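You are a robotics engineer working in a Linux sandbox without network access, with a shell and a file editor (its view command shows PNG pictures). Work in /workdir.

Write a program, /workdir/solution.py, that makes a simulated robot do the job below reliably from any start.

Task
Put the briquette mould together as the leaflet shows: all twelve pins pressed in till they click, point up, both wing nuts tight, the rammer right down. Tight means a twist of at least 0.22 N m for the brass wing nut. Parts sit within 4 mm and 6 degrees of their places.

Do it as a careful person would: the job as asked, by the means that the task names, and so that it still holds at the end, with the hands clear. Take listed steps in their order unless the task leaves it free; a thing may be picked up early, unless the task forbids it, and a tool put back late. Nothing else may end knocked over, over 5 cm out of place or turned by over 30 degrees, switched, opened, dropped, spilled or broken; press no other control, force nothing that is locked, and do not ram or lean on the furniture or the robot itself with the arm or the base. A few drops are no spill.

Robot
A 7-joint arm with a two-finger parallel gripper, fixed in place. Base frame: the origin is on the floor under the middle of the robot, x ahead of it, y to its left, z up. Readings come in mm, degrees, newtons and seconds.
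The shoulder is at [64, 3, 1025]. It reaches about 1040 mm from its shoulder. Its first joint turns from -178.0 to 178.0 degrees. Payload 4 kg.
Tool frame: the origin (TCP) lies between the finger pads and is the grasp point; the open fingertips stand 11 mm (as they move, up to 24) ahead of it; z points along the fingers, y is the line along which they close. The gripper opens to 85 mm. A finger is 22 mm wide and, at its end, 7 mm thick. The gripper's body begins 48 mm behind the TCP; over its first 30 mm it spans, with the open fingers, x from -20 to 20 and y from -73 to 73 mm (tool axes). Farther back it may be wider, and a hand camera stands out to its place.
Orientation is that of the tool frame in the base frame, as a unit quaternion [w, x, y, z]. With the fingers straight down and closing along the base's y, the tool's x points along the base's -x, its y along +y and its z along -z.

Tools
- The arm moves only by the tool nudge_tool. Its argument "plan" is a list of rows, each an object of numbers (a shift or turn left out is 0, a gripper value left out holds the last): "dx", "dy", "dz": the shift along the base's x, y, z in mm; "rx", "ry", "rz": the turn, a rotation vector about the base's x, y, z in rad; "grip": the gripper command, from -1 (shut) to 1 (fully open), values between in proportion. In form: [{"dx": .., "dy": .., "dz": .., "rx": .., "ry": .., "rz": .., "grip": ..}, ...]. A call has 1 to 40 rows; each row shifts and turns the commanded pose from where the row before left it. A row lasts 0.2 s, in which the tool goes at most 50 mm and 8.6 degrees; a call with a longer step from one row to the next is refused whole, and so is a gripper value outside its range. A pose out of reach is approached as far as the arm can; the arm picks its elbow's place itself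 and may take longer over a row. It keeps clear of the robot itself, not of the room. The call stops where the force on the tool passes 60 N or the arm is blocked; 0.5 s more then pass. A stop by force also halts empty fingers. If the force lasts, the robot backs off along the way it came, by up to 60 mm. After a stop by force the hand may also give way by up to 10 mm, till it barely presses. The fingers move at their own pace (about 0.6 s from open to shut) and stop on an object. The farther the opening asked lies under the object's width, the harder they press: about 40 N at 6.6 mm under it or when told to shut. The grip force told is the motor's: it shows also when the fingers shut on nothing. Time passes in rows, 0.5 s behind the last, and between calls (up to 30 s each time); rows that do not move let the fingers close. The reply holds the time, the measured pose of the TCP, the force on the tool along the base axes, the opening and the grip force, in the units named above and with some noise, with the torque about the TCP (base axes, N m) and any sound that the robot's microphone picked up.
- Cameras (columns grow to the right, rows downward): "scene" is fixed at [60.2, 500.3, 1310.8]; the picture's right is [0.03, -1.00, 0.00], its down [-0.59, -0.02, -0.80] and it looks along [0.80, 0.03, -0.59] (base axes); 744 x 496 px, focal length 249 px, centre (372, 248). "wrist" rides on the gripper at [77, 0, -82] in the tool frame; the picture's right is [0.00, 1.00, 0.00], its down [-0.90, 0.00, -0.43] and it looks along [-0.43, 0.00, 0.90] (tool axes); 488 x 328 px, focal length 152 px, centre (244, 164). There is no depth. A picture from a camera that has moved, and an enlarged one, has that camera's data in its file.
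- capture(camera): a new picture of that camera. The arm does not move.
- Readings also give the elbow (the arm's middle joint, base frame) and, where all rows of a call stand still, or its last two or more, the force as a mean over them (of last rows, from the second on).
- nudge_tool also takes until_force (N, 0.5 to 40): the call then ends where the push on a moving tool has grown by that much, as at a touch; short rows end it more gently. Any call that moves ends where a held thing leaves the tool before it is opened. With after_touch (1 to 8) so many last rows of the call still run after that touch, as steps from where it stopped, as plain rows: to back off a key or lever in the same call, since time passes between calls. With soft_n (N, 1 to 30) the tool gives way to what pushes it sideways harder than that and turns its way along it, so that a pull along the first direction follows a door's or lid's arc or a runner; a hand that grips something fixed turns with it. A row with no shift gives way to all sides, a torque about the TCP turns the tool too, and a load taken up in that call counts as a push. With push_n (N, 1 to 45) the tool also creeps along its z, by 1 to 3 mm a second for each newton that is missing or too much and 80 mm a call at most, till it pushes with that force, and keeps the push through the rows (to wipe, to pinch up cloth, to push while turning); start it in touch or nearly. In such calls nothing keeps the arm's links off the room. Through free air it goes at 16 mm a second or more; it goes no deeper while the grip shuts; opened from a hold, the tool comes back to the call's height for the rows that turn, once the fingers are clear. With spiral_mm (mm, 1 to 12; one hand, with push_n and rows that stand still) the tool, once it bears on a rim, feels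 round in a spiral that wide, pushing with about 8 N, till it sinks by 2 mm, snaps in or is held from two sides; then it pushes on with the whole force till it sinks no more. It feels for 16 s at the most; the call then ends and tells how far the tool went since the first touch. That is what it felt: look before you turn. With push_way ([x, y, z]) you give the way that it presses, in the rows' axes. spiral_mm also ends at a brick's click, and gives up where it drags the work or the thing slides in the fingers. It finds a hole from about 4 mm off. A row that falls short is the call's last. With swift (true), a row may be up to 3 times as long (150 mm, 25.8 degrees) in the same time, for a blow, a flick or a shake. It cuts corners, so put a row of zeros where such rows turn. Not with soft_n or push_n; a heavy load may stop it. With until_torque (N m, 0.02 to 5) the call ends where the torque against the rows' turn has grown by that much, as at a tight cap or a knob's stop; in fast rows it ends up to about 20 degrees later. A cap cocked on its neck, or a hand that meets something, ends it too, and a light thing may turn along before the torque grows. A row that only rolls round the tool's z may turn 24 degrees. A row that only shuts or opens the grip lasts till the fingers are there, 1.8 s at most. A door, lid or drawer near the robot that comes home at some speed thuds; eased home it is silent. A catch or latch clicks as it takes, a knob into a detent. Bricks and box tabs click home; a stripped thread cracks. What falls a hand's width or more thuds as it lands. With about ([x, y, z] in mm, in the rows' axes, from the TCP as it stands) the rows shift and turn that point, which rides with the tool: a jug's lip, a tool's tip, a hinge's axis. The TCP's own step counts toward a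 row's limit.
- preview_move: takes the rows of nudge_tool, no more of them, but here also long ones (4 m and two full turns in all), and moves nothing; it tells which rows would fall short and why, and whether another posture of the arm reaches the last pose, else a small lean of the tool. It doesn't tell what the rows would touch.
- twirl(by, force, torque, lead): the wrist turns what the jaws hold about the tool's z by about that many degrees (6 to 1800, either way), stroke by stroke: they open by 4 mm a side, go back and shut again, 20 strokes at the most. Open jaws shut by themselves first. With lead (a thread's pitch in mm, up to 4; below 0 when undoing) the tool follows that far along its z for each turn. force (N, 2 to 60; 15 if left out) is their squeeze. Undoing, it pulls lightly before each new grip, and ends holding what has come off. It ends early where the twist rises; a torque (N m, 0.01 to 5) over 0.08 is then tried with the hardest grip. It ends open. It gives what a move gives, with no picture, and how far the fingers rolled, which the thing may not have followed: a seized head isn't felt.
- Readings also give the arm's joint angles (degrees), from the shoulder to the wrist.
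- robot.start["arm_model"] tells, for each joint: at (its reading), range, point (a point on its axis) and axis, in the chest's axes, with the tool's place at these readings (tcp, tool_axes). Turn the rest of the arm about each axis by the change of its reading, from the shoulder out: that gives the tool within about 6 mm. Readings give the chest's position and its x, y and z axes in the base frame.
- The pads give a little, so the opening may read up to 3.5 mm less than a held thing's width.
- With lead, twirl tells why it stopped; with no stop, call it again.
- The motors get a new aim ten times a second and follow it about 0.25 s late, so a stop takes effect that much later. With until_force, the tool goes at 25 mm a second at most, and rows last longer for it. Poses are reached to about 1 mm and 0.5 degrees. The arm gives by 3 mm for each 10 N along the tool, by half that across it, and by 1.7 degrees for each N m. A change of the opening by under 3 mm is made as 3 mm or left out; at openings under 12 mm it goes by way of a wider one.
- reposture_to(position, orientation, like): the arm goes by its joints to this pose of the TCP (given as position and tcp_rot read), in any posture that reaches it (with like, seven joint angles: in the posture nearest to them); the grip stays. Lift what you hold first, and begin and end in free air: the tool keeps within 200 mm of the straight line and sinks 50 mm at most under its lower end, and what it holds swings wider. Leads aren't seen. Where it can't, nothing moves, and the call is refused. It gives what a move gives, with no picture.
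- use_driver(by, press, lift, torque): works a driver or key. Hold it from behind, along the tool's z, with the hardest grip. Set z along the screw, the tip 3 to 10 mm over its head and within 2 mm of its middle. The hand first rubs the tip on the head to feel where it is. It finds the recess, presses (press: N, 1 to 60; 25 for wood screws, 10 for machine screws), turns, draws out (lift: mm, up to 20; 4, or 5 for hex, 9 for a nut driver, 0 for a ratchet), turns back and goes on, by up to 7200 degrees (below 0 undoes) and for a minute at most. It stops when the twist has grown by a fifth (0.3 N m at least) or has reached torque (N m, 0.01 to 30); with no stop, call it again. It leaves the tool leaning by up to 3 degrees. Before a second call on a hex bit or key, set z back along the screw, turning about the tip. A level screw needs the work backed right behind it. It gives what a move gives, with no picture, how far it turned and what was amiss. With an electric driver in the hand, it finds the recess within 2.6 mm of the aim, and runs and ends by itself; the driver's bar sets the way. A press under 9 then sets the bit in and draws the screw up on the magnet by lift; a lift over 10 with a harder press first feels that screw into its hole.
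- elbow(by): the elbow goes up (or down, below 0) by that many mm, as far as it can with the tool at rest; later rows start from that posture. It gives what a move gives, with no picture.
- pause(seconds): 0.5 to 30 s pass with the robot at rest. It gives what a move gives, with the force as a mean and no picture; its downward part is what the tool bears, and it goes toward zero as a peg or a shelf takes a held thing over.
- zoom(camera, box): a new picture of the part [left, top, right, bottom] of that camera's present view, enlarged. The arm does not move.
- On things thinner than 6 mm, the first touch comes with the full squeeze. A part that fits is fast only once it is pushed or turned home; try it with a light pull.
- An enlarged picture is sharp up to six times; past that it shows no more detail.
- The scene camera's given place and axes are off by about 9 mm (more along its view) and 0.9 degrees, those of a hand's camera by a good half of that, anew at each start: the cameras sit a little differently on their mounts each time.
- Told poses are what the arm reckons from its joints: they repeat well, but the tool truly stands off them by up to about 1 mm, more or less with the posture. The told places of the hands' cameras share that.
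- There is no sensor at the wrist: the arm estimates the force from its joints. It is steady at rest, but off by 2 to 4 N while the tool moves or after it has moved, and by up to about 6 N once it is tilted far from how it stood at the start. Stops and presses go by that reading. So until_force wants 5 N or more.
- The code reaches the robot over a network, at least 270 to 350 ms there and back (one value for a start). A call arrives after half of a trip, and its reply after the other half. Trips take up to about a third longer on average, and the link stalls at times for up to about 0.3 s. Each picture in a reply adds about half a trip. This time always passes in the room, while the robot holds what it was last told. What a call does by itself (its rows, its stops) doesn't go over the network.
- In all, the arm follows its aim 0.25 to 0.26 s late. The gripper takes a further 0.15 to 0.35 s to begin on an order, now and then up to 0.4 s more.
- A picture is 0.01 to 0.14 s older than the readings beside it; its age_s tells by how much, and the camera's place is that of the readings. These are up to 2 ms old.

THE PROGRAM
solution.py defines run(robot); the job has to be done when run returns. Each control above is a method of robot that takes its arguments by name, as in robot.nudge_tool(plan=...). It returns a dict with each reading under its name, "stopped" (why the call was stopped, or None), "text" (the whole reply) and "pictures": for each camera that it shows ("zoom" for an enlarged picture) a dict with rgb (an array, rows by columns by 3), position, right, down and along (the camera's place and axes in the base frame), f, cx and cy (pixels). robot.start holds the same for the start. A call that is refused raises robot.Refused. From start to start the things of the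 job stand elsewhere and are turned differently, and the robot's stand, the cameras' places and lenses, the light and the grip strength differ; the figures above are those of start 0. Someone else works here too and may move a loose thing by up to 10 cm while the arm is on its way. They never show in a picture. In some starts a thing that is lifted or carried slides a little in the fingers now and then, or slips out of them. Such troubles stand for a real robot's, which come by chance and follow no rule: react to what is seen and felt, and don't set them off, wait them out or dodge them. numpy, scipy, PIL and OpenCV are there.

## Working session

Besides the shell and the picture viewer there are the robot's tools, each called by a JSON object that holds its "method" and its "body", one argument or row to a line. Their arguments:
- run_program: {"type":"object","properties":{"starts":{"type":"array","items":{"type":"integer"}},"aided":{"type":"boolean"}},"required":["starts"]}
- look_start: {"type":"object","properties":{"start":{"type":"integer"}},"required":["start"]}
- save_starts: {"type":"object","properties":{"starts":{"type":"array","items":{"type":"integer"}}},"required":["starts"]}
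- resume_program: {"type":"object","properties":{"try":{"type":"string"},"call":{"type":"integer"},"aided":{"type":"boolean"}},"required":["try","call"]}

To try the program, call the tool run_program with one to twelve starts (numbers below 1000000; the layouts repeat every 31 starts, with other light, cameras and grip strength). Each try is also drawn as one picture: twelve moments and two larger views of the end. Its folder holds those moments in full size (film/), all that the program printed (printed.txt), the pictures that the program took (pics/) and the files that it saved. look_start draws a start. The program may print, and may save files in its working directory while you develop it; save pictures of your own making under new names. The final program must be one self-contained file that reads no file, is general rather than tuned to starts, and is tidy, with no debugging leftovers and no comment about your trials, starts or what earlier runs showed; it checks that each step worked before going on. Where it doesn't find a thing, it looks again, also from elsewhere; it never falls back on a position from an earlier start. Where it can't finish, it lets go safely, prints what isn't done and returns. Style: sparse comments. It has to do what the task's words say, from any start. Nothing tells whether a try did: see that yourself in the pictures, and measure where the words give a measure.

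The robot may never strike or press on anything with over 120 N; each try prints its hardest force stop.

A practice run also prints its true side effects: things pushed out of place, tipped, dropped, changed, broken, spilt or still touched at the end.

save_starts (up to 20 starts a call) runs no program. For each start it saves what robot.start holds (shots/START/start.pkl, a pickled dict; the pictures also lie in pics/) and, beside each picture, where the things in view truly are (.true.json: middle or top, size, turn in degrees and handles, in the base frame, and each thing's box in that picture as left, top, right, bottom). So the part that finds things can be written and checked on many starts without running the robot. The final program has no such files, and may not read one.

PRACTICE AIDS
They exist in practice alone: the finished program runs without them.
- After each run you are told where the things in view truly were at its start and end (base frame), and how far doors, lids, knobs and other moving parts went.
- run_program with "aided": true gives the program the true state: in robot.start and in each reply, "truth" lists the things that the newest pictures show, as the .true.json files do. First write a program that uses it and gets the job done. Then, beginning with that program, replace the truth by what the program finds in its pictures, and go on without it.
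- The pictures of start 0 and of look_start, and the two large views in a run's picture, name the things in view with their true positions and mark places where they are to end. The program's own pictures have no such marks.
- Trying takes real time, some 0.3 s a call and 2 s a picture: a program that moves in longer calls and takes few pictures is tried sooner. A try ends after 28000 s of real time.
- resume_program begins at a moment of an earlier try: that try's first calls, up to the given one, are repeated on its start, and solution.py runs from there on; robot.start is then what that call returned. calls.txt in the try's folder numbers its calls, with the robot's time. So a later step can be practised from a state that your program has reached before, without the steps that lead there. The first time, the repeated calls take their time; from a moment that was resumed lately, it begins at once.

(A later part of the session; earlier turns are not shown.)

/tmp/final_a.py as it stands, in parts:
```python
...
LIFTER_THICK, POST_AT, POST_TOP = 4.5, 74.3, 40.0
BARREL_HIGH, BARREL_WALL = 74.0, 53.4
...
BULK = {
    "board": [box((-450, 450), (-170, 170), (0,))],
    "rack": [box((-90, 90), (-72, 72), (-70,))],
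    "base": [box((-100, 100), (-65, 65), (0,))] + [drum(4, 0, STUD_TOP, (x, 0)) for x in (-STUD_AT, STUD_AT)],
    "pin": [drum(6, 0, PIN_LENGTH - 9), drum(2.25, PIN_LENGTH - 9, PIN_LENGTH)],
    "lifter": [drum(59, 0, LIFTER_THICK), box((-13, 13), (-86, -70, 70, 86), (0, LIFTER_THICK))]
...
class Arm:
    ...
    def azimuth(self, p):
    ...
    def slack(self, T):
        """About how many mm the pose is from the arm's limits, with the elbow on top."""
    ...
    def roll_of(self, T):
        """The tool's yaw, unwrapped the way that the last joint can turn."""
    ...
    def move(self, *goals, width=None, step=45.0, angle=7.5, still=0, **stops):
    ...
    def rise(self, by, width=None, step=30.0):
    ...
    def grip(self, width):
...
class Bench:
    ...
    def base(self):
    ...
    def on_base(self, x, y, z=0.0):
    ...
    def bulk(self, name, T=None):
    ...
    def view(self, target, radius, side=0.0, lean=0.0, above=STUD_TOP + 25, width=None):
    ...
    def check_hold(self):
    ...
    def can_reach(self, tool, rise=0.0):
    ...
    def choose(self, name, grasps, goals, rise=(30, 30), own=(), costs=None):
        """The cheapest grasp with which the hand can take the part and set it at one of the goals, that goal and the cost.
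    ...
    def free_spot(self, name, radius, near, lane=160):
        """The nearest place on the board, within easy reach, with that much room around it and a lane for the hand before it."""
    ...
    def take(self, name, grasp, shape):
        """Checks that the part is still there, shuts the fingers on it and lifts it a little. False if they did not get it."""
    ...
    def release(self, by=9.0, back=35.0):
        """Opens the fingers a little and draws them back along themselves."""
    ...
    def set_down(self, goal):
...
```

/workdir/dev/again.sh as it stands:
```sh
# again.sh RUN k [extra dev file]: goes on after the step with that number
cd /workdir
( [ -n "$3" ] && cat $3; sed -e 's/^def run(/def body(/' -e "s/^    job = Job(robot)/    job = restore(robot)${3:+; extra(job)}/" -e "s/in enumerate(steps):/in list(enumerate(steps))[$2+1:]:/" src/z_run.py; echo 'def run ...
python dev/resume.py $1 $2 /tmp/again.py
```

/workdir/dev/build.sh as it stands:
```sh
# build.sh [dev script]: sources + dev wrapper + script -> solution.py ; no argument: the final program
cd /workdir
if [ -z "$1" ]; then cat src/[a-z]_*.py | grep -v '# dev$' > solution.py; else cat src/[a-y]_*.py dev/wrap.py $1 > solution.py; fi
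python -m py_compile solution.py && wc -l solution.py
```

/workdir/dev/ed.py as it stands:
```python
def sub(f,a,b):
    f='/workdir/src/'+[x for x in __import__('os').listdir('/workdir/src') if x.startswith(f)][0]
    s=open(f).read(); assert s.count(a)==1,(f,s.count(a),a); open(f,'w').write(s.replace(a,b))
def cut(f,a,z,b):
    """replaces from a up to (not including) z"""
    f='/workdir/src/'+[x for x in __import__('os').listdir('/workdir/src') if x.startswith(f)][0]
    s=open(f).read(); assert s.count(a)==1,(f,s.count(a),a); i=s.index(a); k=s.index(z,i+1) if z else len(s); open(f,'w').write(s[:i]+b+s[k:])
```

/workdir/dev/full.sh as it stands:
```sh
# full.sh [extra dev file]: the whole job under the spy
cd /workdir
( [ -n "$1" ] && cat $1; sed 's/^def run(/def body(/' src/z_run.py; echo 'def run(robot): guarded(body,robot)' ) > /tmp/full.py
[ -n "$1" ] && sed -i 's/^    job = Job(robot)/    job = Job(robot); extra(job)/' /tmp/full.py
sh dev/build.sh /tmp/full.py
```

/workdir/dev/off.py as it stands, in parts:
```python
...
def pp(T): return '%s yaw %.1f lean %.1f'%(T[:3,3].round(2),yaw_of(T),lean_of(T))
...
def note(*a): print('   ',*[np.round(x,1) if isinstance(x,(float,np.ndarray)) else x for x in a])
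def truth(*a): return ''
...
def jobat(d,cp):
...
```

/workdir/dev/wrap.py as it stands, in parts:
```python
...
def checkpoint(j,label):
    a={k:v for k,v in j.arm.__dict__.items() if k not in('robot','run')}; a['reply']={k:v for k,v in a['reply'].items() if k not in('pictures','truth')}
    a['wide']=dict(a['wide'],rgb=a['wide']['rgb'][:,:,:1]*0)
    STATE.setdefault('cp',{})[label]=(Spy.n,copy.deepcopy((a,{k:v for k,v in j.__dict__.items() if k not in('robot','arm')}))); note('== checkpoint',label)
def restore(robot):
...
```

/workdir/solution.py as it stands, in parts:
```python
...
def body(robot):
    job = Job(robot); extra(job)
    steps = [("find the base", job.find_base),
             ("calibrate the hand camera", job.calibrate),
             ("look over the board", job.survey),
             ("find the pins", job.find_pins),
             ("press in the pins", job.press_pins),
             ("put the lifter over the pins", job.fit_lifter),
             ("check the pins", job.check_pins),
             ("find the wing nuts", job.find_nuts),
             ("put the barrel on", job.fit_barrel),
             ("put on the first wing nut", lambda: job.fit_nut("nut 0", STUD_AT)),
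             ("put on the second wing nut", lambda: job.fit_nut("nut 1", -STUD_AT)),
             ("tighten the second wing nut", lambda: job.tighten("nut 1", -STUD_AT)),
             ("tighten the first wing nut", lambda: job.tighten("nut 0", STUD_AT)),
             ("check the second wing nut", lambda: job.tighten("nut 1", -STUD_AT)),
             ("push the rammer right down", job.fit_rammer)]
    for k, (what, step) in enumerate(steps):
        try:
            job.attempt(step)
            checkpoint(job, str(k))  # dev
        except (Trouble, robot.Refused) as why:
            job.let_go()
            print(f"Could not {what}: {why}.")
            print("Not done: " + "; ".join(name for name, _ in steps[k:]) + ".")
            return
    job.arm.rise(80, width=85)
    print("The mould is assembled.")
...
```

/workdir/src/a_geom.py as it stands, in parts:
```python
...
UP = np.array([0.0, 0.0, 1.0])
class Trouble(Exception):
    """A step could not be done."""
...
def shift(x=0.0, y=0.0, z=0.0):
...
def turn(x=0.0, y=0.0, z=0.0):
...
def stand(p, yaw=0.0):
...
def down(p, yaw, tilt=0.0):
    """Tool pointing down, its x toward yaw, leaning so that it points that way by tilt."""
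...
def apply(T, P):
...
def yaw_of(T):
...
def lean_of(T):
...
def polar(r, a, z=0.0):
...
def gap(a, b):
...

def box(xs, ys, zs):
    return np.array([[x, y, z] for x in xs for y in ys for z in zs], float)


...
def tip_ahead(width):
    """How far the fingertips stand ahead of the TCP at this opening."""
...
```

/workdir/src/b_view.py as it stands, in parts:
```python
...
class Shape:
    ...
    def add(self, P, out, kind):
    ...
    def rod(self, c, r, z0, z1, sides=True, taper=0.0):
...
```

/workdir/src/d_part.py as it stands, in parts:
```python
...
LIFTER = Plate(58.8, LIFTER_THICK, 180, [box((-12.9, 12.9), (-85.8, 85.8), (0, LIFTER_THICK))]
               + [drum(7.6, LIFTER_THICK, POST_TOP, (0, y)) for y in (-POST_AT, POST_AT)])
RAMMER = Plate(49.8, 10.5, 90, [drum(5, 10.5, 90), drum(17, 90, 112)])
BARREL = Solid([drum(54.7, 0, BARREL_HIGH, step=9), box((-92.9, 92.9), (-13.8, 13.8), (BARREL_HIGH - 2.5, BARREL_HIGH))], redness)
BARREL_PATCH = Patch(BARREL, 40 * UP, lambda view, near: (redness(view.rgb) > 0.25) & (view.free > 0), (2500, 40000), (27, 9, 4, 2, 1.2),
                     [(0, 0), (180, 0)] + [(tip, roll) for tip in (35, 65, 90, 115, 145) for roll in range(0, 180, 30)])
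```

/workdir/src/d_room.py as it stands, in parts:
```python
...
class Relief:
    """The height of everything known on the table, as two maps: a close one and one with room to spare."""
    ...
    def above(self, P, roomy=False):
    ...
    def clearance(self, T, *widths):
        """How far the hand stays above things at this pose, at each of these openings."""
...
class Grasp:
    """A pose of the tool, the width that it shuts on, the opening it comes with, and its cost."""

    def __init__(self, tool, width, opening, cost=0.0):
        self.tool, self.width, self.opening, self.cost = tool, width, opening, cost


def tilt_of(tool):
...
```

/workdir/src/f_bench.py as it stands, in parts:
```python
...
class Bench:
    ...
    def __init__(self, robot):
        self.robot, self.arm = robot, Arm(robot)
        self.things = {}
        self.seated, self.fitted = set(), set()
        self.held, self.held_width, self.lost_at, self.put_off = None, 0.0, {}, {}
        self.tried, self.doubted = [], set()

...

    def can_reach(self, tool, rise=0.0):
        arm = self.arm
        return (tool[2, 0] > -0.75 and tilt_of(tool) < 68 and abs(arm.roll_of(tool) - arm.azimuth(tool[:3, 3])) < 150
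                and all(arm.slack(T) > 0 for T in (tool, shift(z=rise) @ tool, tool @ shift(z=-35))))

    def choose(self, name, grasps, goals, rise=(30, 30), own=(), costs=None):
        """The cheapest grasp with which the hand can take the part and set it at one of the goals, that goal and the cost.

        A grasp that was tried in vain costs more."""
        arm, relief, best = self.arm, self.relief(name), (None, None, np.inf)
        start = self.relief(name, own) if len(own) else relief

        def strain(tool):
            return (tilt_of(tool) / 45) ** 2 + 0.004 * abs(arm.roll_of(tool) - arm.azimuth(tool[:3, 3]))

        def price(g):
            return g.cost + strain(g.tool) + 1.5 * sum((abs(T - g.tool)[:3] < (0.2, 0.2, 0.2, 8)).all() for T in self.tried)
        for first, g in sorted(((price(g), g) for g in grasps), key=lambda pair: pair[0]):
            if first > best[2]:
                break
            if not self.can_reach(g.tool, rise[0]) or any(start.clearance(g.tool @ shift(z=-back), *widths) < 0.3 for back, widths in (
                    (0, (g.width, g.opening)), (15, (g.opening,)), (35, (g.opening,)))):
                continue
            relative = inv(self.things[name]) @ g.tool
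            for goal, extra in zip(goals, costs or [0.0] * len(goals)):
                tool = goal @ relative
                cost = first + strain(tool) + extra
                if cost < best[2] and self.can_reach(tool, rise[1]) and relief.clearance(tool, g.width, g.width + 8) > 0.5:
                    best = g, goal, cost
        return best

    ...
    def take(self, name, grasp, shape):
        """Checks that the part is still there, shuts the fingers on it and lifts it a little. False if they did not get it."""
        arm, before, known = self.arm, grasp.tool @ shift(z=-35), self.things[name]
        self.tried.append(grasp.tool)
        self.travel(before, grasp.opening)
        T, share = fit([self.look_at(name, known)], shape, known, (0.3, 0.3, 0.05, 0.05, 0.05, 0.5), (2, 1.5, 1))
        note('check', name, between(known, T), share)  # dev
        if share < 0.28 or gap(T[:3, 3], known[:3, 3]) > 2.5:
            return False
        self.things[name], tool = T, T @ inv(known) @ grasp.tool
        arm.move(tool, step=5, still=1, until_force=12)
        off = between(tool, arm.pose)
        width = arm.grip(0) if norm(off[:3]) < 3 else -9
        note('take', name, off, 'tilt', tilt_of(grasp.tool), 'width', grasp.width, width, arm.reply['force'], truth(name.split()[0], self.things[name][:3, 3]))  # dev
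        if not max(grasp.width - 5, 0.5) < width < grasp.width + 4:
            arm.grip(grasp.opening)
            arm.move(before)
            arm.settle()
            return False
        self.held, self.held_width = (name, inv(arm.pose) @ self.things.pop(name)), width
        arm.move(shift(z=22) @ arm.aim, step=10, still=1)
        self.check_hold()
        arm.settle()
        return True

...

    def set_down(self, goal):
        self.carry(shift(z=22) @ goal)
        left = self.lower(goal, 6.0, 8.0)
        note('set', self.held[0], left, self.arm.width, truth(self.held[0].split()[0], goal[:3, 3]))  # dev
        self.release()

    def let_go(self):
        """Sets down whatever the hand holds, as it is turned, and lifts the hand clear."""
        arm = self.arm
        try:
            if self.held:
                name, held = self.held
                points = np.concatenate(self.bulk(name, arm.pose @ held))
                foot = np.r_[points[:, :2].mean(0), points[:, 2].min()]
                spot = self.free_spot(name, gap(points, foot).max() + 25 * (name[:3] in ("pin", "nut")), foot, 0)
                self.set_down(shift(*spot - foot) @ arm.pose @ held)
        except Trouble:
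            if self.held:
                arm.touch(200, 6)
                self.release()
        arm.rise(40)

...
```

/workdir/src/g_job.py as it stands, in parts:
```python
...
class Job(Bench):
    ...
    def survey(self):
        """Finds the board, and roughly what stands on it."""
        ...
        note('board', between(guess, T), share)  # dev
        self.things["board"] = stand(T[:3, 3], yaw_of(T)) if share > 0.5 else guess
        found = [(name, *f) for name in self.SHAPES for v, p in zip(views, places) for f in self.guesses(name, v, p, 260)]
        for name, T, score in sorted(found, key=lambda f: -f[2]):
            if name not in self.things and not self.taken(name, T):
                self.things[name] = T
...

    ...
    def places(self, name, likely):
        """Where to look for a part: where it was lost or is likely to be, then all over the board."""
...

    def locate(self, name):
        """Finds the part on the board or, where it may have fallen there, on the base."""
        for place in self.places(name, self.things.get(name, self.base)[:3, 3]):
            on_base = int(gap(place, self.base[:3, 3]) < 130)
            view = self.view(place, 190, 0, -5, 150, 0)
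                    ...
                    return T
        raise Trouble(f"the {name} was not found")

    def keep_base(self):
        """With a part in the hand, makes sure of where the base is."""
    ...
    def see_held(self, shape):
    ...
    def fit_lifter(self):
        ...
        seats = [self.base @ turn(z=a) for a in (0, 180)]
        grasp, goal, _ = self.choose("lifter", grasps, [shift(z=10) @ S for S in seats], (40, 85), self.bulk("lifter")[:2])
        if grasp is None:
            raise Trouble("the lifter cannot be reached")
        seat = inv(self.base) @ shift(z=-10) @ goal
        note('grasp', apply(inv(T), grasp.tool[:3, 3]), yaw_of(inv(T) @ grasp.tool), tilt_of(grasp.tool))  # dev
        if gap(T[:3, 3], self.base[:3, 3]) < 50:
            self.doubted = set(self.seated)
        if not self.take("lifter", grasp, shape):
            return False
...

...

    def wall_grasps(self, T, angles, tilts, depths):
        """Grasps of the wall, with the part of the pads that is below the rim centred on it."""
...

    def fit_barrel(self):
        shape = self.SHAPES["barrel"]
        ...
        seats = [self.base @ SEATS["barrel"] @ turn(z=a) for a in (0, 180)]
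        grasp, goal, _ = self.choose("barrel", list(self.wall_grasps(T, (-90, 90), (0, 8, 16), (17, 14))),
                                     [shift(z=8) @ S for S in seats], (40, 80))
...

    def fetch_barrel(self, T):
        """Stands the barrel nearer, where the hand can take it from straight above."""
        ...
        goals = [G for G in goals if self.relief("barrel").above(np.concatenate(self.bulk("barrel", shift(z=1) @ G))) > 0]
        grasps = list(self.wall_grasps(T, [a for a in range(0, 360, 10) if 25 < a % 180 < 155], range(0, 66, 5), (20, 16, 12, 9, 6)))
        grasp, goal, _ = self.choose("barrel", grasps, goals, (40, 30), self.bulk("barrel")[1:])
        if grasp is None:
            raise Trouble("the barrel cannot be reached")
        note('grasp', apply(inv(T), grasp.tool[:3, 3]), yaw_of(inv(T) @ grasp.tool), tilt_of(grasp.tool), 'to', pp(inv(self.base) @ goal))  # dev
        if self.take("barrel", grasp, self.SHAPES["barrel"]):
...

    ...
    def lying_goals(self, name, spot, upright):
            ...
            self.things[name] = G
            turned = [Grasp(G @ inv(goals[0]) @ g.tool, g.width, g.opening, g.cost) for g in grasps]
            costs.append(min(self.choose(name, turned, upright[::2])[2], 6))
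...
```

```bash
cd /workdir && mv src/d_part.py src/d_tumble.py && python - <<'EOF'
exec(open('dev/ed.py').read())
sub('d_r','''    """A pose of the tool, the width that it shuts on, the opening it comes with, and its cost."""

    def __init__(self, tool, width, opening, cost=0.0):
        self.tool, self.width, self.opening, self.cost = tool, width, opening, cost
''','''    """A pose of the tool, the width that it shuts on, the opening it comes with, its cost, and how far it comes straight."""

    def __init__(self, tool, width, opening, cost=0.0, run_in=35.0):
        self.tool, self.width, self.opening, self.cost, self.run_in = tool, width, opening, cost, run_in

    def at(self, T):
        return Grasp(T @ self.tool, self.width, self.opening, self.cost, self.run_in)
''')
open('src/d_room.py','a').write('''def wall_grasps(angles, tilts, depths, run_in=35.0):
    """Grasps of the barrel's wall, with the part of the pads that is below the rim centred on it."""
    pad = box(np.linspace(-11, 11, 12), (0,), -np.arange(37.0))
    for tilt in tilts:
        for depth in depths:
            tip = down([0, 0, -depth], 0, tilt)
            below = apply(tip, pad)[apply(tip, pad)[:, 2] < 0, 0]
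            if apply(tip, [-14, 0, -42])[2] > 3:
                tool = shift(-(below.min() + below.max()) / 2) @ tip @ shift(z=-tip_ahead(3))
                for a, flip in [(a, flip) for a in angles for flip in (-90, 90)]:
                    yield Grasp(stand(polar(BARREL_WALL - 0.4, a, BARREL_HIGH), a + flip) @ tool, 3.5, 20, -0.15 * depth, run_in)


''')
cut('g_','    def wall_grasps(','    def fit_barrel','')
sub('g_','list(self.wall_grasps(T, (-90, 90), (0, 8, 16), (17, 14))),','[g.at(T) for g in wall_grasps((-90, 90), (0, 8, 16), (17, 14))],')
sub('g_','list(self.wall_grasps(T, [a for a in range(0, 360, 10) if 25 < a % 180 < 155], range(0, 66, 5), (20, 16, 12, 9, 6)))','[g.at(T) for g in wall_grasps([a for a in range(0, 360, 10) if 25 < a % 180 < 155], range(0, 66, 5), (20, 16, 12, 9, 6))]')
sub('g_','turned = [Grasp(G @ inv(goals[0]) @ g.tool, g.width, g.opening, g.cost) for g in grasps]','turned = [g.at(G @ inv(goals[0])) for g in grasps]')
sub('f_','''    def can_reach(self, tool, rise=0.0):''','''    def can_reach(self, tool, rise=0.0, back=35.0):''')
sub('f_','tool @ shift(z=-35))))','tool @ shift(z=-back))))')
sub('f_','if not self.can_reach(g.tool, rise[0]) or any(','if not self.can_reach(g.tool, rise[0], g.run_in) or any(')
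sub('f_','(15, (g.opening,)), (35, (g.opening,)))):','(15, (g.opening,)), (g.run_in, (g.opening,)))):')
sub('f_','self.can_reach(tool, rise[1]) and relief','self.can_reach(tool, rise[1], g.run_in) and relief')
sub('f_','grasp.tool @ shift(z=-35), self.things[name]','grasp.tool @ shift(z=-grasp.run_in), self.things[name]')
sub('f_','def set_down(self, goal):','def set_down(self, goal, back=35.0):')
sub('f_','''  # dev
        self.release()
''','''  # dev
        self.release(back=back)
''')
sub('f_','self.tried, self.doubted = [], set()','self.tried, self.doubted, self.fallen = [], set(), set()')
sub('f_','''yaw_of(T))
            else:
                self.lost_at''','''yaw_of(T))
                self.fallen.add(name)
            else:
                self.lost_at''')
sub('f_','''                points = np.concatenate(self.bulk(name, arm.pose @ held))
                foot = np.r_[points[:, :2].mean(0), points[:, 2].min()]
''','''                points = np.concatenate(self.bulk(name, arm.pose @ held))
                foot = foot_of(points)
''')
sub('a_','''def box(xs''','''def foot_of(points):
    return np.r_[points[:, :2].mean(0), points[:, 2].min()]


def box(xs''')
open('src/d_tumble.py','a').write('''

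def lifter_holds():
    """Grasps of the plate's rim by its faces."""
    return [Grasp(turn(z=side) @ stand(polar(45, a, LIFTER_THICK / 2), a + skew) @ turn(y=-90) @ turn(z=flip) @ shift(z=-tip_ahead(4)),
                  LIFTER_THICK, 22, abs(a) / 60 + abs(skew) / 40, 45)
            for side in (0, 180) for a in range(-60, 61, 15) for skew in range(-45, 46, 15) for flip in (90, -90) if abs(a + skew) <= 60]


def barrel_holds():
    """Grasps of the wall at either end."""
    ears = Relief(np.zeros(2), -200, BULK["barrel"][1:])
    grasps = list(wall_grasps(range(0, 360, 15), range(0, 61, 12), (16, 11), 55))
    return [g for g in grasps if ears.clearance(g.tool, g.width, g.opening) > 1] + [g.at(shift(z=BARREL_HIGH) @ turn(x=180)) for g in grasps]


def rammer_holds():
    """Grasps of the rod."""
    return [Grasp(down(46 * UP, a, tilt) @ turn(z=flip) @ shift(z=9 - tip_ahead(10)), 10, 30, 0, 55)
            for a in range(0, 360, 20) for tilt in (50, 57, 64, 80, 100) for flip in (0, 180)]


# For each part: its solid, its finder, its grasps, and the leans from which it comes to stand when it is let go.
TUMBLED = {"lifter": (LIFTER, LIFTER.find, lifter_holds, (26, -26, 36, -36)),
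           "barrel": (BARREL, BARREL_PATCH.find, barrel_holds, (0,)),
           "rammer": (RAMMER, RAMMER.find, rammer_holds, (0,))}
''')
sub('g_','''    def locate(self, name):
        """Finds the part on the board or, where it may have fallen there, on the base."""
        for place in self.places(name, self.things.get(name, self.base)[:3, 3]):
''','''    def measure_tumbled(self, name, place):
        """The pose of the part if it lies about there other than upright."""
        solid, find = TUMBLED[name][:2]
        for radius, least in ((170, 0.4), (120, 0.55)):
            views = [self.view(place, radius, side, lean, 150, 0) for side, lean in ((0, -10), (-70, 22), (0, 28), (70, 22))]
            T, share = find(views, place)
            note('tumbled', name, share, T is not None and pp(T), truth(name))  # dev
            if share < least or lean_of(T) < 25:
                return None
            place = apply(T, solid.middle)
        return T

    def locate(self, name):
        """Finds the part on the board or, where it may have fallen there, on the base."""
        for place in self.places(name, self.things.get(name, self.base)[:3, 3]):
            if name in self.fallen and (T := self.measure_tumbled(name, place + 50 * UP)) is not None:
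                self.things[name] = T
                return T
''')
sub('g_','''        raise Trouble(f"the {name} was not found")

''','''        trouble = Trouble if name in self.fallen else Snag
        self.fallen.add(name)
        raise trouble(f"the {name} was not found")

    def upend(self, name):
        """Stands up a part that has tumbled or is hemmed in, or else lays it so that this can be done next."""
        solid, _, holds, leans = TUMBLED[name]
        T, grasps = self.things[name], holds()
        spot, relief = self.free_spot(name, 75, self.on_base(200, -40)), self.relief(name)

        def laid(*poses):
            poses = [turn(z=a) @ P for P in poses for a in range(0, 360, 24)]
            poses = [shift(*spot - foot_of(np.concatenate(self.bulk(name, P)))) @ P for P in poses]
            return [P for P in poses if relief.above(np.concatenate(self.bulk(name, P))) > -1]

        def option(start, goals, costs=None):
            self.things[name] = start
            return self.choose(name, [g.at(start) for g in grasps], goals, costs=costs)
        upright = laid(*(turn(y=lean) for lean in leans))
        grasp, goal, _ = option(T, upright)
        if grasp is None:
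            lying = laid(T, turn(x=90))
            grasp, goal, _ = option(T, lying, [min(option(P, upright[::2])[2], 9) for P in lying])
        note('upend', name, grasp and (apply(inv(T), grasp.tool[:3, 3]), tilt_of(grasp.tool), 'to', pp(inv(self.base) @ goal), tilt_of(goal @ inv(T) @ grasp.tool)))  # dev
        if grasp is None:
            raise Trouble(f"the {name} cannot be reached")
        self.fallen.add(name)
        if self.take(name, grasp, solid):
            self.see_held(solid)
            self.set_down(goal, grasp.run_in)
        return False

''')
sub('g_','''        grasp, goal, _ = self.choose("lifter", grasps, [shift(z=10) @ S for S in seats], (40, 85), self.bulk("lifter")[:2])
        if grasp is None:
            raise Trouble("the lifter cannot be reached")
''','''        grasp, goal, _ = self.choose("lifter", grasps, [shift(z=10) @ S for S in seats], (40, 85), self.bulk("lifter")[:2])
        if gap(T[:3, 3], self.base[:3, 3]) < 50:
            self.doubted = set(self.seated)
        if grasp is None or lean_of(T) > 35:
            return self.upend("lifter")
''')
sub('g_','''        if gap(T[:3, 3], self.base[:3, 3]) < 50:
            self.doubted = set(self.seated)
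        if not self.take(''','''        if not self.take(''')
sub('g_','''        if grasp is None:
            return self.fetch_barrel(T)
''','''        if lean_of(T) > 35:
            return self.upend("barrel")
        if grasp is None:
            return self.fetch_barrel(T)
''')
sub('g_','''            raise Trouble("the barrel cannot be reached")
''','''            return self.upend("barrel")
''')
sub('g_','''        if grasp is None:
            raise Trouble("the rammer cannot be reached")
''','''        if grasp is None or lean_of(T) > 35:
            return self.upend("rammer")
''')
EOF
cat > /tmp/m10.py <<'EOF'
exec(open('/workdir/dev/off.py').read())
for d,ns,near in (('runs/029_start17',(231,235,241),(520,300,800)),('runs/029_start18',(262,268,304),(600,370,800))):
    j,V=jobat(d,'4'); j.fallen=set(); W=[v for v in V if v.n in ns]
    T,s=LIFTER.find(W,np.array(near,float)); print(pp(T),s); j.things['lifter']=T
    j.take=lambda *a:False
    t=time.time(); j.upend('lifter'); print(time.time()-t)
# synthetic poses
j,V=jobat('runs/029_start18','4'); j.fallen=set(); j.take=lambda *a:False
keep=dict(j.things)
for name,R in (('lifter',turn(y=146)),('rammer',turn(x=108)),('barrel',turn(x=90)@turn(z=20)),('barrel',turn(x=180))):
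  for at in ((200,20),(-150,160)):
    for a in range(0,360,90):
        j.things=dict(keep); del j.things['lifter']
        if at[0]<0: del j.things['rammer']
        P=turn(z=a)@R; j.things[name]=shift(*j.on_base(*at,-20)-foot_of(np.concatenate(j.bulk(name,P))))@P
        t=time.time(); print(name,at,a,end=' ')
        try: j.upend(name)
        except Trouble as e: print(e)
        print('%.0f s'%(time.time()-t),end=' ')
EOF
timeout 570 python /tmp/m10.py
```

```text
[543.98 303.11 819.47] yaw 55.1 lean 65.9 0.8233956098556519
    upend lifter (array([-68.04, -11.65,   2.25]), 28.341377656193345, 'to', '[205.74 -32.56  14.32] yaw 141.0 lean 36.0', 54.00000000000003)
0.20168328285217285
[670.79 304.19 782.89] yaw 155.5 lean 145.5 0.8003958463668823
    upend lifter (array([-49.2 , -49.2 ,   2.25]), 66.25097722022922, 'to', '[193.39 -24.46  14.09] yaw -27.0 lean 36.0', 65.44119605454999)
0.09678959846496582
lifter (200, 20) 0     upend lifter None
the lifter cannot be reached
1 s lifter (200, 20) 90     upend lifter None
the lifter cannot be reached
1 s lifter (200, 20) 180     upend lifter (array([-69.58,   0.  ,   2.25]), 55.99999999999997, 'to', '[193.07 -30.52  14.09] yaw 21.0 lean 36.0', 54.0)
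0 s lifter (200, 20) 270     upend lifter (array([-69.58,   0.  ,   2.25]), 55.99999999999997, 'to', '[193.07 -30.52  14.09] yaw 21.0 lean 36.0', 54.0)
0 s lifter (-150, 160) 0     upend lifter None
the lifter cannot be reached
1 s lifter (-150, 160) 90     upend lifter None
the lifter cannot be reached
1 s lifter (-150, 160) 180     upend lifter (array([-69.58,   0.  ,   2.25]), 55.99999999999997, 'to', '[205.83 -32.54  14.09] yaw 141.0 lean 36.0', 54.00000000000003)
0 s lifter (-150, 160) 270     upend lifter (array([-67.21,  18.01,   2.25]), 57.30690735259904, 'to', '[197.36 -34.81  14.09] yaw 69.0 lean 36.0', 55.406040911807935)
0 s rammer (200, 20) 0     upend rammer (array([ 2.44, 13.85, 52.86]), 45.06101221520419, 'to', '[200.03 -27.84 -20.59] yaw 165.0 lean 0.0', 63.999999999999986)
0 s rammer (200, 20) 90     upend rammer (array([-7.71, 13.35, 43.28]), 30.14167466948666, 'to', '[145.98 -30.67  29.41] yaw 93.0 lean 90.0', 31.474948889185498)
1 s rammer (200, 20) 180     upend rammer (array([ 2.68, 15.18, 43.28]), 12.567882207384969, 'to', '[145.98 -30.67  29.41] yaw 93.0 lean 90.0', 14.106044260566364)
1 s rammer (200, 20) 270     upend rammer (array([ 2.68, 15.18, 43.28]), 12.567882207384969, 'to', '[252.32 -13.85  29.41] yaw -75.0 lean 90.0', 14.106044260566364)
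1 s rammer (-150, 160) 0     upend rammer (array([-2.68, 15.18, 48.72]), 29.68994906675593, 'to', '[149.51  -8.44  29.41] yaw 69.0 lean 90.0', 14.106044260566307)
1 s rammer (-150, 160) 90     upend rammer (array([-7.71, 13.35, 43.28]), 30.14167466948666, 'to', '[145.98 -30.67  29.41] yaw 93.0 lean 90.0', 31.474948889185498)
1 s rammer (-150, 160) 180     upend rammer (array([11.81,  9.91, 43.28]), 49.027239871972085, 'to', '[252.32 -13.85  29.41] yaw -75.0 lean 90.0', 50.726549792650474)
1 s rammer (-150, 160) 270     upend rammer (array([ 2.44, 13.85, 52.86]), 45.06101221520419, 'to', '[200.03 -27.84 -20.59] yaw 165.0 lean 0.0', 63.999999999999986)
0 s barrel (200, 20) 0     upend barrel (array([-32.88,  42.07,  77.86]), 57.810963276319555, 'to', '[200.03 -27.84 -20.59] yaw -171.0 lean 0.0', 35.99999999999997)
0 s barrel (200, 20) 90     upend barrel (array([49.17, 21.29, -5.43]), 52.50092628592667, 'to', '[242.22 -55.26  34.41] yaw -123.0 lean 90.0', 44.1249835879793)
1 s barrel (200, 20) 180     upend barrel (array([-6.15, 53.22, 79.43]), 64.77016713771864, 'to', '[200.03 -27.84 -20.59] yaw -123.0 lean 0.0', 48.00000000000003)
0 s barrel (200, 20) 270     upend barrel None
the barrel cannot be reached
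1 s barrel (-150, 160) 0     upend barrel None
the barrel cannot be reached
1 s barrel (-150, 160) 90     upend barrel (array([-49.17,  21.29,  -5.43]), 42.241579425667396, 'to', '[149.79 -30.47  34.41] yaw 93.0 lean 90.0', 44.1249835879793)
1 s barrel (-150, 160) 180     upend barrel None
the barrel cannot be reached
1 s barrel (-150, 160) 270     upend barrel (array([-32.88,  42.07,  77.86]), 57.810963276319555, 'to', '[200.03 -27.84 -20.59] yaw -171.0 lean 0.0', 35.99999999999997)
0 s barrel (200, 20) 0     upend barrel (array([-42.65,  32.12,  -3.86]), 35.99999999999997, 'to', '[149.79 -30.47  34.41] yaw 93.0 lean 90.0', 59.40029656879213)
4 s barrel (200, 20) 90     upend barrel (array([ 45.9 , -26.5 ,  -8.55]), 0.0, 'to', '[200.03 -27.84  53.41] yaw 135.0 lean 180.0', 0.0)
4 s barrel (200, 20) 180     upend barrel (array([26.5 , 45.9 , -8.55]), 0.0, 'to', '[200.03 -27.84  53.41] yaw -135.0 lean 180.0', 0.0)
4 s barrel (200, 20) 270     upend barrel (array([31.93, 43.02, -5.43]), 48.0, 'to', '[164.46   7.74  34.41] yaw 45.0 lean 90.0', 58.29925287015331)
4 s barrel (-150, 160) 0     upend barrel (array([-42.65,  32.12,  -3.86]), 35.99999999999997, 'to', '[149.79 -30.47  34.41] yaw 93.0 lean 90.0', 59.40029656879213)
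4 s barrel (-150, 160) 90     upend barrel (array([-41.37,  33.58,  -6.43]), 23.99999999999997, 'to', '[200.03 -27.84  53.41] yaw 111.0 lean 180.0', 23.999999999999943)
4 s barrel (-150, 160) 180     upend barrel (array([-33.58, -41.37,  -6.43]), 23.99999999999997, 'to', '[200.03 -27.84  53.41] yaw -159.0 lean 180.0', 23.999999999999943)
4 s barrel (-150, 160) 270     upend barrel (array([-42.65,  32.12,  -3.86]), 35.99999999999997, 'to', '[149.79 -30.47  34.41] yaw 93.0 lean 90.0', 59.40029656879213)
4 s 
```

```bash
cd /workdir && python - <<'EOF'
exec(open('dev/ed.py').read())
cut('d_t','def lifter_holds','# For each part','''def lifter_holds():
    """Grasps of the plate's rim by its faces, and of a tab from below."""
    rim = [Grasp(stand(polar(45, a, LIFTER_THICK / 2), a + skew) @ turn(y=-90) @ turn(z=90) @ shift(z=-tip_ahead(4)),
                 LIFTER_THICK, 22, abs(a) / 60 + abs(skew) / 40, 45)
           for a in range(-60, 61, 15) for skew in range(-45, 46, 15) if abs(a + skew) <= 60]
    tab = [Grasp(shift(y=POST_AT) @ turn(z=90) @ turn(y=tilt) @ shift(z=11 - tip_ahead(26)), 25.8, 38, 1) for tilt in (-30, -15, 0, 15)]
    return [g.at(turn(z=side)) for g in rim + tab for side in (0, 180)]


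def barrel_holds():
    """Grasps of the wall at either end."""
    ears = Relief(np.zeros(2), -200, BULK["barrel"][1:])
    grasps = list(wall_grasps(range(0, 360, 15), (0, 20, 36, 48), (16, 11), 55))
    return [g for g in grasps if ears.clearance(g.tool, g.width, g.opening) > 1] + [g.at(shift(z=BARREL_HIGH) @ turn(x=180)) for g in grasps]


def rammer_holds():
    """Grasps of the rod."""
    return [Grasp(down(46 * UP, a, tilt) @ shift(z=9 - tip_ahead(10)), 10, 30, 0, 55) for a in range(0, 360, 20) for tilt in (50, 57, 64, 80, 100)]


''')
sub('g_','T, grasps = self.things[name], holds()\n','T, grasps = self.things[name], [Grasp(g.tool @ turn(z=a), g.width, g.opening, g.cost, g.run_in) for g in holds() for a in (0, 180)]\n')
sub('g_','[min(option(P, upright[::2])[2], 9) for P in lying]','[min(option(P, upright[::2])[2], 20) for P in lying]')
EOF
sed -i 's/^for d,ns,near in (\(.*\)):$/for d,ns,near in ():/' /tmp/m10.py; timeout 570 python /tmp/m10.py | cut -c1-190
```

```text
lifter (200, 20) 0     upend lifter (array([ -0.  , -74.3 , -13.07]), 34.0, 'to', '[193.71 -24.62  16.77] yaw 153.0 lean 146.0', 34.0)
1 s lifter (200, 20) 90     upend lifter (array([ -0.  ,  80.84, -11.32]), 44.113064463091405, 'to', '[206.36 -24.62  16.77] yaw 27.0 lean 146.0', 44.113064463091405)
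1 s lifter (200, 20) 180     upend lifter (array([-69.58,   0.  ,   2.25]), 55.99999999999997, 'to', '[193.07 -30.52  14.09] yaw 21.0 lean 36.0', 54.0)
0 s lifter (200, 20) 270     upend lifter (array([-69.58,   0.  ,   2.25]), 55.99999999999997, 'to', '[193.07 -30.52  14.09] yaw 21.0 lean 36.0', 54.0)
0 s lifter (-150, 160) 0     upend lifter (array([ -0.  , -74.3 , -13.07]), 34.0, 'to', '[193.71 -24.62  16.77] yaw 153.0 lean 146.0', 34.0)
1 s lifter (-150, 160) 90     upend lifter (array([ -0.  ,  70.92, -12.63]), 36.79450641903628, 'to', '[194.08 -23.98  16.77] yaw 147.0 lean 146.0', 36.79450641903631)
1 s lifter (-150, 160) 180     upend lifter (array([-69.58,   0.  ,   2.25]), 55.99999999999997, 'to', '[205.83 -32.54  14.09] yaw 141.0 lean 36.0', 54.00000000000003)
0 s lifter (-150, 160) 270     upend lifter (array([-67.21,  18.01,   2.25]), 57.30690735259904, 'to', '[197.36 -34.81  14.09] yaw 69.0 lean 36.0', 55.406040911807935)
0 s rammer (200, 20) 0     upend rammer (array([ 2.44, 13.85, 52.86]), 45.06101221520419, 'to', '[200.03 -27.84 -20.59] yaw 165.0 lean 0.0', 63.999999999999986)
0 s rammer (200, 20) 90     upend rammer (array([-7.71, 13.35, 43.28]), 30.14167466948666, 'to', '[145.98 -30.67  29.41] yaw 93.0 lean 90.0', 31.474948889185498)
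1 s rammer (200, 20) 180     upend rammer (array([ 2.68, 15.18, 43.28]), 12.567882207384969, 'to', '[145.98 -30.67  29.41] yaw 93.0 lean 90.0', 14.106044260566364)
1 s rammer (200, 20) 270     upend rammer (array([ 2.68, 15.18, 43.28]), 12.567882207384969, 'to', '[252.32 -13.85  29.41] yaw -75.0 lean 90.0', 14.106044260566364)
1 s rammer (-150, 160) 0     upend rammer (array([-2.68, 15.18, 48.72]), 29.68994906675593, 'to', '[149.51  -8.44  29.41] yaw 69.0 lean 90.0', 14.106044260566307)
1 s rammer (-150, 160) 90     upend rammer (array([-7.71, 13.35, 43.28]), 30.14167466948666, 'to', '[145.98 -30.67  29.41] yaw 93.0 lean 90.0', 31.474948889185498)
1 s rammer (-150, 160) 180     upend rammer (array([11.81,  9.91, 43.28]), 49.027239871972085, 'to', '[252.32 -13.85  29.41] yaw -75.0 lean 90.0', 50.726549792650474)
1 s rammer (-150, 160) 270     upend rammer (array([ 2.44, 13.85, 52.86]), 45.06101221520419, 'to', '[200.03 -27.84 -20.59] yaw 165.0 lean 0.0', 63.999999999999986)
0 s barrel (200, 20) 0     upend barrel (array([-32.88,  42.07,  77.86]), 57.810963276319555, 'to', '[200.03 -27.84 -20.59] yaw -171.0 lean 0.0', 35.99999999999997)
0 s barrel (200, 20) 90     upend barrel (array([-49.17,  21.29,  -5.43]), 42.241579425667396, 'to', '[149.79 -30.47  34.41] yaw 93.0 lean 90.0', 44.1249835879793)
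2 s barrel (200, 20) 180     upend barrel (array([-6.15, 53.22, 79.43]), 64.77016713771864, 'to', '[200.03 -27.84 -20.59] yaw -123.0 lean 0.0', 48.00000000000003)
0 s barrel (200, 20) 270     upend barrel (array([ 42.07, -32.88,  77.86]), 57.810963276319555, 'to', '[200.03 -27.84 -20.59] yaw -51.0 lean 0.0', 35.99999999999997)
0 s barrel (-150, 160) 0     upend barrel (array([ 42.07, -32.88,  77.86]), 57.810963276319555, 'to', '[200.03 -27.84 -20.59] yaw -51.0 lean 0.0', 36.0)
0 s barrel (-150, 160) 90     upend barrel (array([-49.17,  21.29,  -5.43]), 42.241579425667396, 'to', '[149.79 -30.47  34.41] yaw 93.0 lean 90.0', 44.1249835879793)
2 s barrel (-150, 160) 180     upend barrel (array([-49.17,  21.29,  -5.43]), 42.241579425667396, 'to', '[235.6  -63.43  34.38] yaw -135.0 lean 90.0', 42.241579425667396)
2 s barrel (-150, 160) 270     upend barrel (array([ 42.07, -32.88,  77.86]), 57.810963276319555, 'to', '[200.03 -27.84 -20.59] yaw -51.0 lean 0.0', 35.99999999999997)
0 s barrel (200, 20) 0     upend barrel (array([-53.  ,   6.49,  -3.86]), 35.99999999999997, 'to', '[149.79 -30.47  34.41] yaw 93.0 lean 90.0', 54.00000000000003)
6 s barrel (200, 20) 90     upend barrel (array([ 45.9 , -26.5 ,  -8.55]), 0.0, 'to', '[200.03 -27.84  53.41] yaw 135.0 lean 180.0', 0.0)
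6 s barrel (200, 20) 180     upend barrel (array([26.5 , 45.9 , -8.55]), 0.0, 'to', '[200.03 -27.84  53.41] yaw -135.0 lean 180.0', 0.0)
6 s barrel (200, 20) 270     upend barrel (array([-49.15, -20.88,  -3.86]), 35.99999999999997, 'to', '[149.79 -30.47  34.41] yaw 93.0 lean 90.0', 59.40029656879216)
6 s barrel (-150, 160) 0     upend barrel (array([-49.51,  19.99,  -3.86]), 35.99999999999997, 'to', '[149.79 -30.47  34.41] yaw 93.0 lean 90.0', 55.40604091180796)
5 s barrel (-150, 160) 90     upend barrel (array([-40.87,  34.08,  -7.07]), 20.0, 'to', '[200.03 -27.84  53.41] yaw 111.0 lean 180.0', 19.99999999999997)
5 s barrel (-150, 160) 180     upend barrel (array([-34.08, -40.87,  -7.07]), 20.0, 'to', '[200.03 -27.84  53.41] yaw -159.0 lean 180.0', 19.99999999999997)
6 s barrel (-150, 160) 270     upend barrel (array([-42.65,  32.12,  -3.86]), 35.99999999999997, 'to', '[149.79 -30.47  34.41] yaw 93.0 lean 90.0', 59.40029656879213)
6 s 
```

```bash
cd /workdir && python - <<'EOF'
exec(open('dev/ed.py').read())
sub('g_','lying = laid(T, turn(x=90))','lying = laid(T, turn(x=90), turn(x=-90))')
EOF
cat > /tmp/x2.py <<'EOF'
def extra(j):
    """throws each big part over once"""
    arm=j.arm; rng=np.random.default_rng(int(abs(j.arm.aim[0,3]*10+j.base[0,3]*100))%9999); carry0=j.carry; todo={'lifter','barrel','rammer'}
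    j.__dict__.setdefault('fallen',set())
    def carry(goal,routes=((),)):
        name,held=j.held
        if name in todo:
            todo.discard(name)
            arm.rise(120)
            p=j.on_base(rng.uniform(170,230),rng.uniform(30,70),150); az=arm.azimuth(p)
            T0=down(p+20*UP,az+rng.uniform(-60,60)); arm.move(T0)
            for _ in range(200):
                T=down(p,az+rng.uniform(-90,90),rng.uniform(60,85))@turn(z=rng.choice([0,90,-90]))
                P=np.concatenate(j.bulk(name,T@held)); T=shift(*p-foot_of(P)-[0,0,rng.uniform(70,110)])@T
                if arm.slack(T)>0 and abs(arm.roll_of(T)-az)<140 and lean_of(T@held)>70 and j.relief().clearance(T,60)>10: break
            arm.move(T,still=2); arm.grip(70); arm.move(arm.aim@shift(z=-50),step=40); arm.grip(0); arm.reply['stopped']='left the tool'; note('THROWN',name,lean_of(T@held))
            try: j.check_hold()
            finally: j.things[name]=stand(j.on_base(200,50,-20))
        return carry0(goal,routes)
    j.carry=carry
EOF
sed -i "s/if k not in('robot','arm')}/if k not in('robot','arm','carry')}/" dev/wrap.py
sh dev/again.sh runs/029_start16 4 /tmp/x2.py; cat dev/resume.py; ls runs | tail -20
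```

```text
2335 solution.py
resume at call 179
# python dev/resume.py RUN label script : builds a solution.py that goes on from that checkpoint
import sys,pickle,base64,zlib,os
cp=pickle.load(open(sys.argv[1]+'/log.pkl','rb'))['state']['cp'][sys.argv[2]]
open('/tmp/res.py','w').write('RESUME=%r\n'%base64.b64encode(zlib.compress(pickle.dumps(cp))).decode()+open(sys.argv[3]).read())
os.system('sh /workdir/dev/build.sh /tmp/res.py'); print('resume at call',cp[0])
026_start8
026_start9
027_start10
027_start11
027_start12
027_start13
027_start14
027_start15
028_start0
028_start1
028_start16
028_start17
028_start18
028_start19
029_start0
029_start1
029_start16
029_start17
029_start18
029_start19
```

```bash
cd /workdir && sh dev/full.sh /tmp/x2.py && python - <<'EOF'
s=open('/workdir/solution.py').read()
s=s.replace("    for k, (what, step) in enumerate(steps):\n","    for k, (what, step) in enumerate(steps):\n        if k in (4,6,9,10,11,12,13): continue\n")
open('/workdir/solution.py','w').write(s)
EOF
```

```text
2334 solution.py
```

{"method": "run_program", "body": {
  "starts": [2,6,7,9],
  "aided": true
}}

```text
start 2: the program ran to its end; ended at 0 s after 0 calls; force stops 0; side effects: none; picture: runs/030_start2/film.png
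truly, at the start (base frame, mm): briquette lifter middle [654.0, 237.0, 767.0], turned -45.0 degrees; mould barrel middle [848.0, 248.0, 784.0], turned -45.0 degrees; coal rammer middle [443.0, 639.0, 805.0], turned -110.0 degrees; core pin middle [251.0, 562.0, 789.0], turned -45.0 degrees; core pin middle [282.0, 531.0, 789.0], turned -45.0 degrees; core pin middle [313.0, 500.0, 789.0], turned -45.0 degrees; core pin middle [344.0, 469.0, 789.0], turned -45.0 degrees; core pin middle [286.0, 598.0, 789.0], turned -45.0 degrees; core pin middle [317.0, 567.0, 789.0], turned -45.0 degrees; core pin middle [348.0, 535.0, 789.0], turned -45.0 degrees; core pin middle [380.0, 504.0, 789.0], turned -45.0 degrees; core pin middle [321.0, 633.0, 789.0], turned -45.0 degrees; core pin middle [353.0, 602.0, 789.0], turned -45.0 degrees; core pin middle [384.0, 571.0, 789.0], turned -45.0 degrees; core pin middle [415.0, 540.0, 789.0], turned -45.0 degrees; brass wing nut middle [733.0, 89.0, 755.0], turned 106.0 degrees
truly, at the end (base frame, mm): briquette lifter middle [654.0, 237.0, 767.0], turned -45.0 degrees; mould barrel middle [848.0, 248.0, 784.0], turned -45.0 degrees; coal rammer middle [443.0, 639.0, 805.0], turned -110.0 degrees; core pin middle [251.0, 562.0, 789.0], turned -45.0 degrees; core pin middle [282.0, 531.0, 789.0], turned -45.0 degrees; core pin middle [313.0, 500.0, 789.0], turned -45.0 degrees; core pin middle [344.0, 469.0, 789.0], turned -45.0 degrees; core pin middle [286.0, 598.0, 789.0], turned -45.0 degrees; core pin middle [317.0, 567.0, 789.0], turned -45.0 degrees; core pin middle [348.0, 535.0, 789.0], turned -45.0 degrees; core pin middle [380.0, 504.0, 789.0], turned -45.0 degrees; core pin middle [321.0, 633.0, 789.0], turned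 -45.0 degrees; core pin middle [353.0, 602.0, 789.0], turned -45.0 degrees; core pin middle [384.0, 571.0, 789.0], turned -45.0 degrees; core pin middle [415.0, 540.0, 789.0], turned -45.0 degrees; brass wing nut middle [733.0, 89.0, 755.0], turned 106.0 degrees
999); carry0=j.carry; todo={'lifter','barrel','rammer'}
                                                                   ^^^^^^
  File "solution.py", line 1172, in base
    return self.things["base"]
           ~~~~~~~~~~~^^^^^^^^
KeyError: 'base'

start 6: the program ran to its end; ended at 0 s after 0 calls; force stops 0; side effects: none; picture: runs/030_start6/film.png
truly, at the start (base frame, mm): briquette lifter middle [548.0, 204.0, 767.0], turned -138.0 degrees; mould barrel middle [791.0, 230.0, 784.0], turned -146.0 degrees; coal rammer middle [389.0, 659.0, 805.0], turned -9.0 degrees; core pin middle [180.0, 562.0, 789.0], turned -45.0 degrees; core pin middle [211.0, 531.0, 789.0], turned -45.0 degrees; core pin middle [243.0, 500.0, 789.0], turned -45.0 degrees; core pin middle [274.0, 469.0, 789.0], turned -45.0 degrees; core pin middle [216.0, 598.0, 789.0], turned -45.0 degrees; core pin middle [247.0, 566.0, 789.0], turned -45.0 degrees; core pin middle [278.0, 535.0, 789.0], turned -45.0 degrees; core pin middle [309.0, 504.0, 789.0], turned -45.0 degrees; core pin middle [251.0, 633.0, 789.0], turned -45.0 degrees; core pin middle [282.0, 602.0, 789.0], turned -45.0 degrees; core pin middle [313.0, 571.0, 789.0], turned -45.0 degrees; core pin middle [344.0, 540.0, 789.0], turned -45.0 degrees; brass wing nut middle [626.0, 83.0, 755.0], turned -157.0 degrees
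truly, at the end (base frame, mm): briquette lifter middle [548.0, 204.0, 767.0], turned -138.0 degrees; mould barrel middle [791.0, 230.0, 784.0], turned -146.0 degrees; coal rammer middle [389.0, 659.0, 805.0], turned -9.0 degrees; core pin middle [180.0, 562.0, 789.0], turned -45.0 degrees; core pin middle [211.0, 531.0, 789.0], turned -45.0 degrees; core pin middle [243.0, 500.0, 789.0], turned -45.0 degrees; core pin middle [274.0, 469.0, 789.0], turned -45.0 degrees; core pin middle [216.0, 598.0, 789.0], turned -45.0 degrees; core pin middle [247.0, 566.0, 789.0], turned -45.0 degrees; core pin middle [278.0, 535.0, 789.0], turned -45.0 degrees; core pin middle [309.0, 504.0, 789.0], turned -45.0 degrees; core pin middle [251.0, 633.0, 789.0], turned -45.0 degrees; core pin middle [282.0, 602.0, 789.0], turned -45.0 degrees; core pin middle [313.0, 571.0, 789.0], turned -45.0 degrees; core pin middle [344.0, 540.0, 789.0], turned -45.0 degrees; brass wing nut middle [626.0, 83.0, 755.0], turned -157.0 degrees
999); carry0=j.carry; todo={'lifter','barrel','rammer'}
                                                                   ^^^^^^
  File "solution.py", line 1172, in base
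    return self.things["base"]
           ~~~~~~~~~~~^^^^^^^^
KeyError: 'base'

start 7: the program ran to its end; ended at 0 s after 0 calls; force stops 0; side effects: none; picture: runs/030_start7/film.png
truly, at the start (base frame, mm): briquette lifter middle [689.0, 202.0, 767.0], turned -45.0 degrees; mould barrel middle [946.0, 167.0, 784.0], turned 155.0 degrees; coal rammer middle [507.0, 651.0, 805.0], turned 73.0 degrees; core pin middle [286.0, 527.0, 789.0], turned -45.0 degrees; core pin middle [317.0, 496.0, 789.0], turned -45.0 degrees; core pin middle [348.0, 465.0, 789.0], turned -45.0 degrees; core pin middle [380.0, 434.0, 789.0], turned -45.0 degrees; core pin middle [322.0, 562.0, 789.0], turned -45.0 degrees; core pin middle [353.0, 531.0, 789.0], turned -45.0 degrees; core pin middle [384.0, 500.0, 789.0], turned -45.0 degrees; core pin middle [415.0, 469.0, 789.0], turned -45.0 degrees; core pin middle [357.0, 598.0, 789.0], turned -45.0 degrees; core pin middle [388.0, 567.0, 789.0], turned -45.0 degrees; core pin middle [419.0, 535.0, 789.0], turned -45.0 degrees; core pin middle [450.0, 504.0, 789.0], turned -45.0 degrees; brass wing nut middle [787.0, 53.0, 755.0], turned 131.0 degrees
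truly, at the end (base frame, mm): briquette lifter middle [689.0, 202.0, 767.0], turned -45.0 degrees; mould barrel middle [946.0, 167.0, 784.0], turned 155.0 degrees; coal rammer middle [507.0, 651.0, 805.0], turned 73.0 degrees; core pin middle [286.0, 527.0, 789.0], turned -45.0 degrees; core pin middle [317.0, 496.0, 789.0], turned -45.0 degrees; core pin middle [348.0, 465.0, 789.0], turned -45.0 degrees; core pin middle [380.0, 434.0, 789.0], turned -45.0 degrees; core pin middle [322.0, 562.0, 789.0], turned -45.0 degrees; core pin middle [353.0, 531.0, 789.0], turned -45.0 degrees; core pin middle [384.0, 500.0, 789.0], turned -45.0 degrees; core pin middle [415.0, 469.0, 789.0], turned -45.0 degrees; core pin middle [357.0, 598.0, 789.0], turned -45.0 degrees; core pin middle [388.0, 567.0, 789.0], turned -45.0 degrees; core pin middle [419.0, 535.0, 789.0], turned -45.0 degrees; core pin middle [450.0, 504.0, 789.0], turned -45.0 degrees; brass wing nut middle [787.0, 53.0, 755.0], turned 131.0 degrees
999); carry0=j.carry; todo={'lifter','barrel','rammer'}
                                                                   ^^^^^^
  File "solution.py", line 1172, in base
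    return self.things["base"]
           ~~~~~~~~~~~^^^^^^^^
KeyError: 'base'

start 9: the program ran to its end; ended at 0 s after 0 calls; force stops 0; side effects: none; picture: runs/030_start9/film.png
truly, at the start (base frame, mm): briquette lifter middle [654.0, 237.0, 767.0], turned -45.0 degrees; mould barrel middle [848.0, 248.0, 784.0], turned -45.0 degrees; coal rammer middle [449.0, 685.0, 805.0], turned -121.0 degrees; core pin middle [251.0, 562.0, 789.0], turned -45.0 degrees; core pin middle [282.0, 531.0, 789.0], turned -45.0 degrees; core pin middle [313.0, 500.0, 789.0], turned -45.0 degrees; core pin middle [344.0, 469.0, 789.0], turned -45.0 degrees; core pin middle [286.0, 598.0, 789.0], turned -45.0 degrees; core pin middle [317.0, 567.0, 789.0], turned -45.0 degrees; core pin middle [348.0, 535.0, 789.0], turned -45.0 degrees; core pin middle [380.0, 504.0, 789.0], turned -45.0 degrees; core pin middle [321.0, 633.0, 789.0], turned -45.0 degrees; core pin middle [353.0, 602.0, 789.0], turned -45.0 degrees; core pin middle [384.0, 571.0, 789.0], turned -45.0 degrees; core pin middle [415.0, 540.0, 789.0], turned -45.0 degrees; brass wing nut middle [665.0, 31.0, 743.0], turned 98.0 degrees
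truly, at the end (base frame, mm): briquette lifter middle [654.0, 237.0, 767.0], turned -45.0 degrees; mould barrel middle [848.0, 248.0, 784.0], turned -45.0 degrees; coal rammer middle [449.0, 685.0, 805.0], turned -121.0 degrees; core pin middle [251.0, 562.0, 789.0], turned -45.0 degrees; core pin middle [282.0, 531.0, 789.0], turned -45.0 degrees; core pin middle [313.0, 500.0, 789.0], turned -45.0 degrees; core pin middle [344.0, 469.0, 789.0], turned -45.0 degrees; core pin middle [286.0, 598.0, 789.0], turned -45.0 degrees; core pin middle [317.0, 567.0, 789.0], turned -45.0 degrees; core pin middle [348.0, 535.0, 789.0], turned -45.0 degrees; core pin middle [380.0, 504.0, 789.0], turned -45.0 degrees; core pin middle [321.0, 633.0, 789.0], turned -45.0 degrees; core pin middle [353.0, 602.0, 789.0], turned -45.0 degrees; core pin middle [384.0, 571.0, 789.0], turned -45.0 degrees; core pin middle [415.0, 540.0, 789.0], turned -45.0 degrees; brass wing nut middle [665.0, 31.0, 743.0], turned 98.0 degrees
999); carry0=j.carry; todo={'lifter','barrel','rammer'}
                                                                   ^^^^^^
  File "solution.py", line 1172, in base
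    return self.things["base"]
           ~~~~~~~~~~~^^^^^^^^
KeyError: 'base'
```

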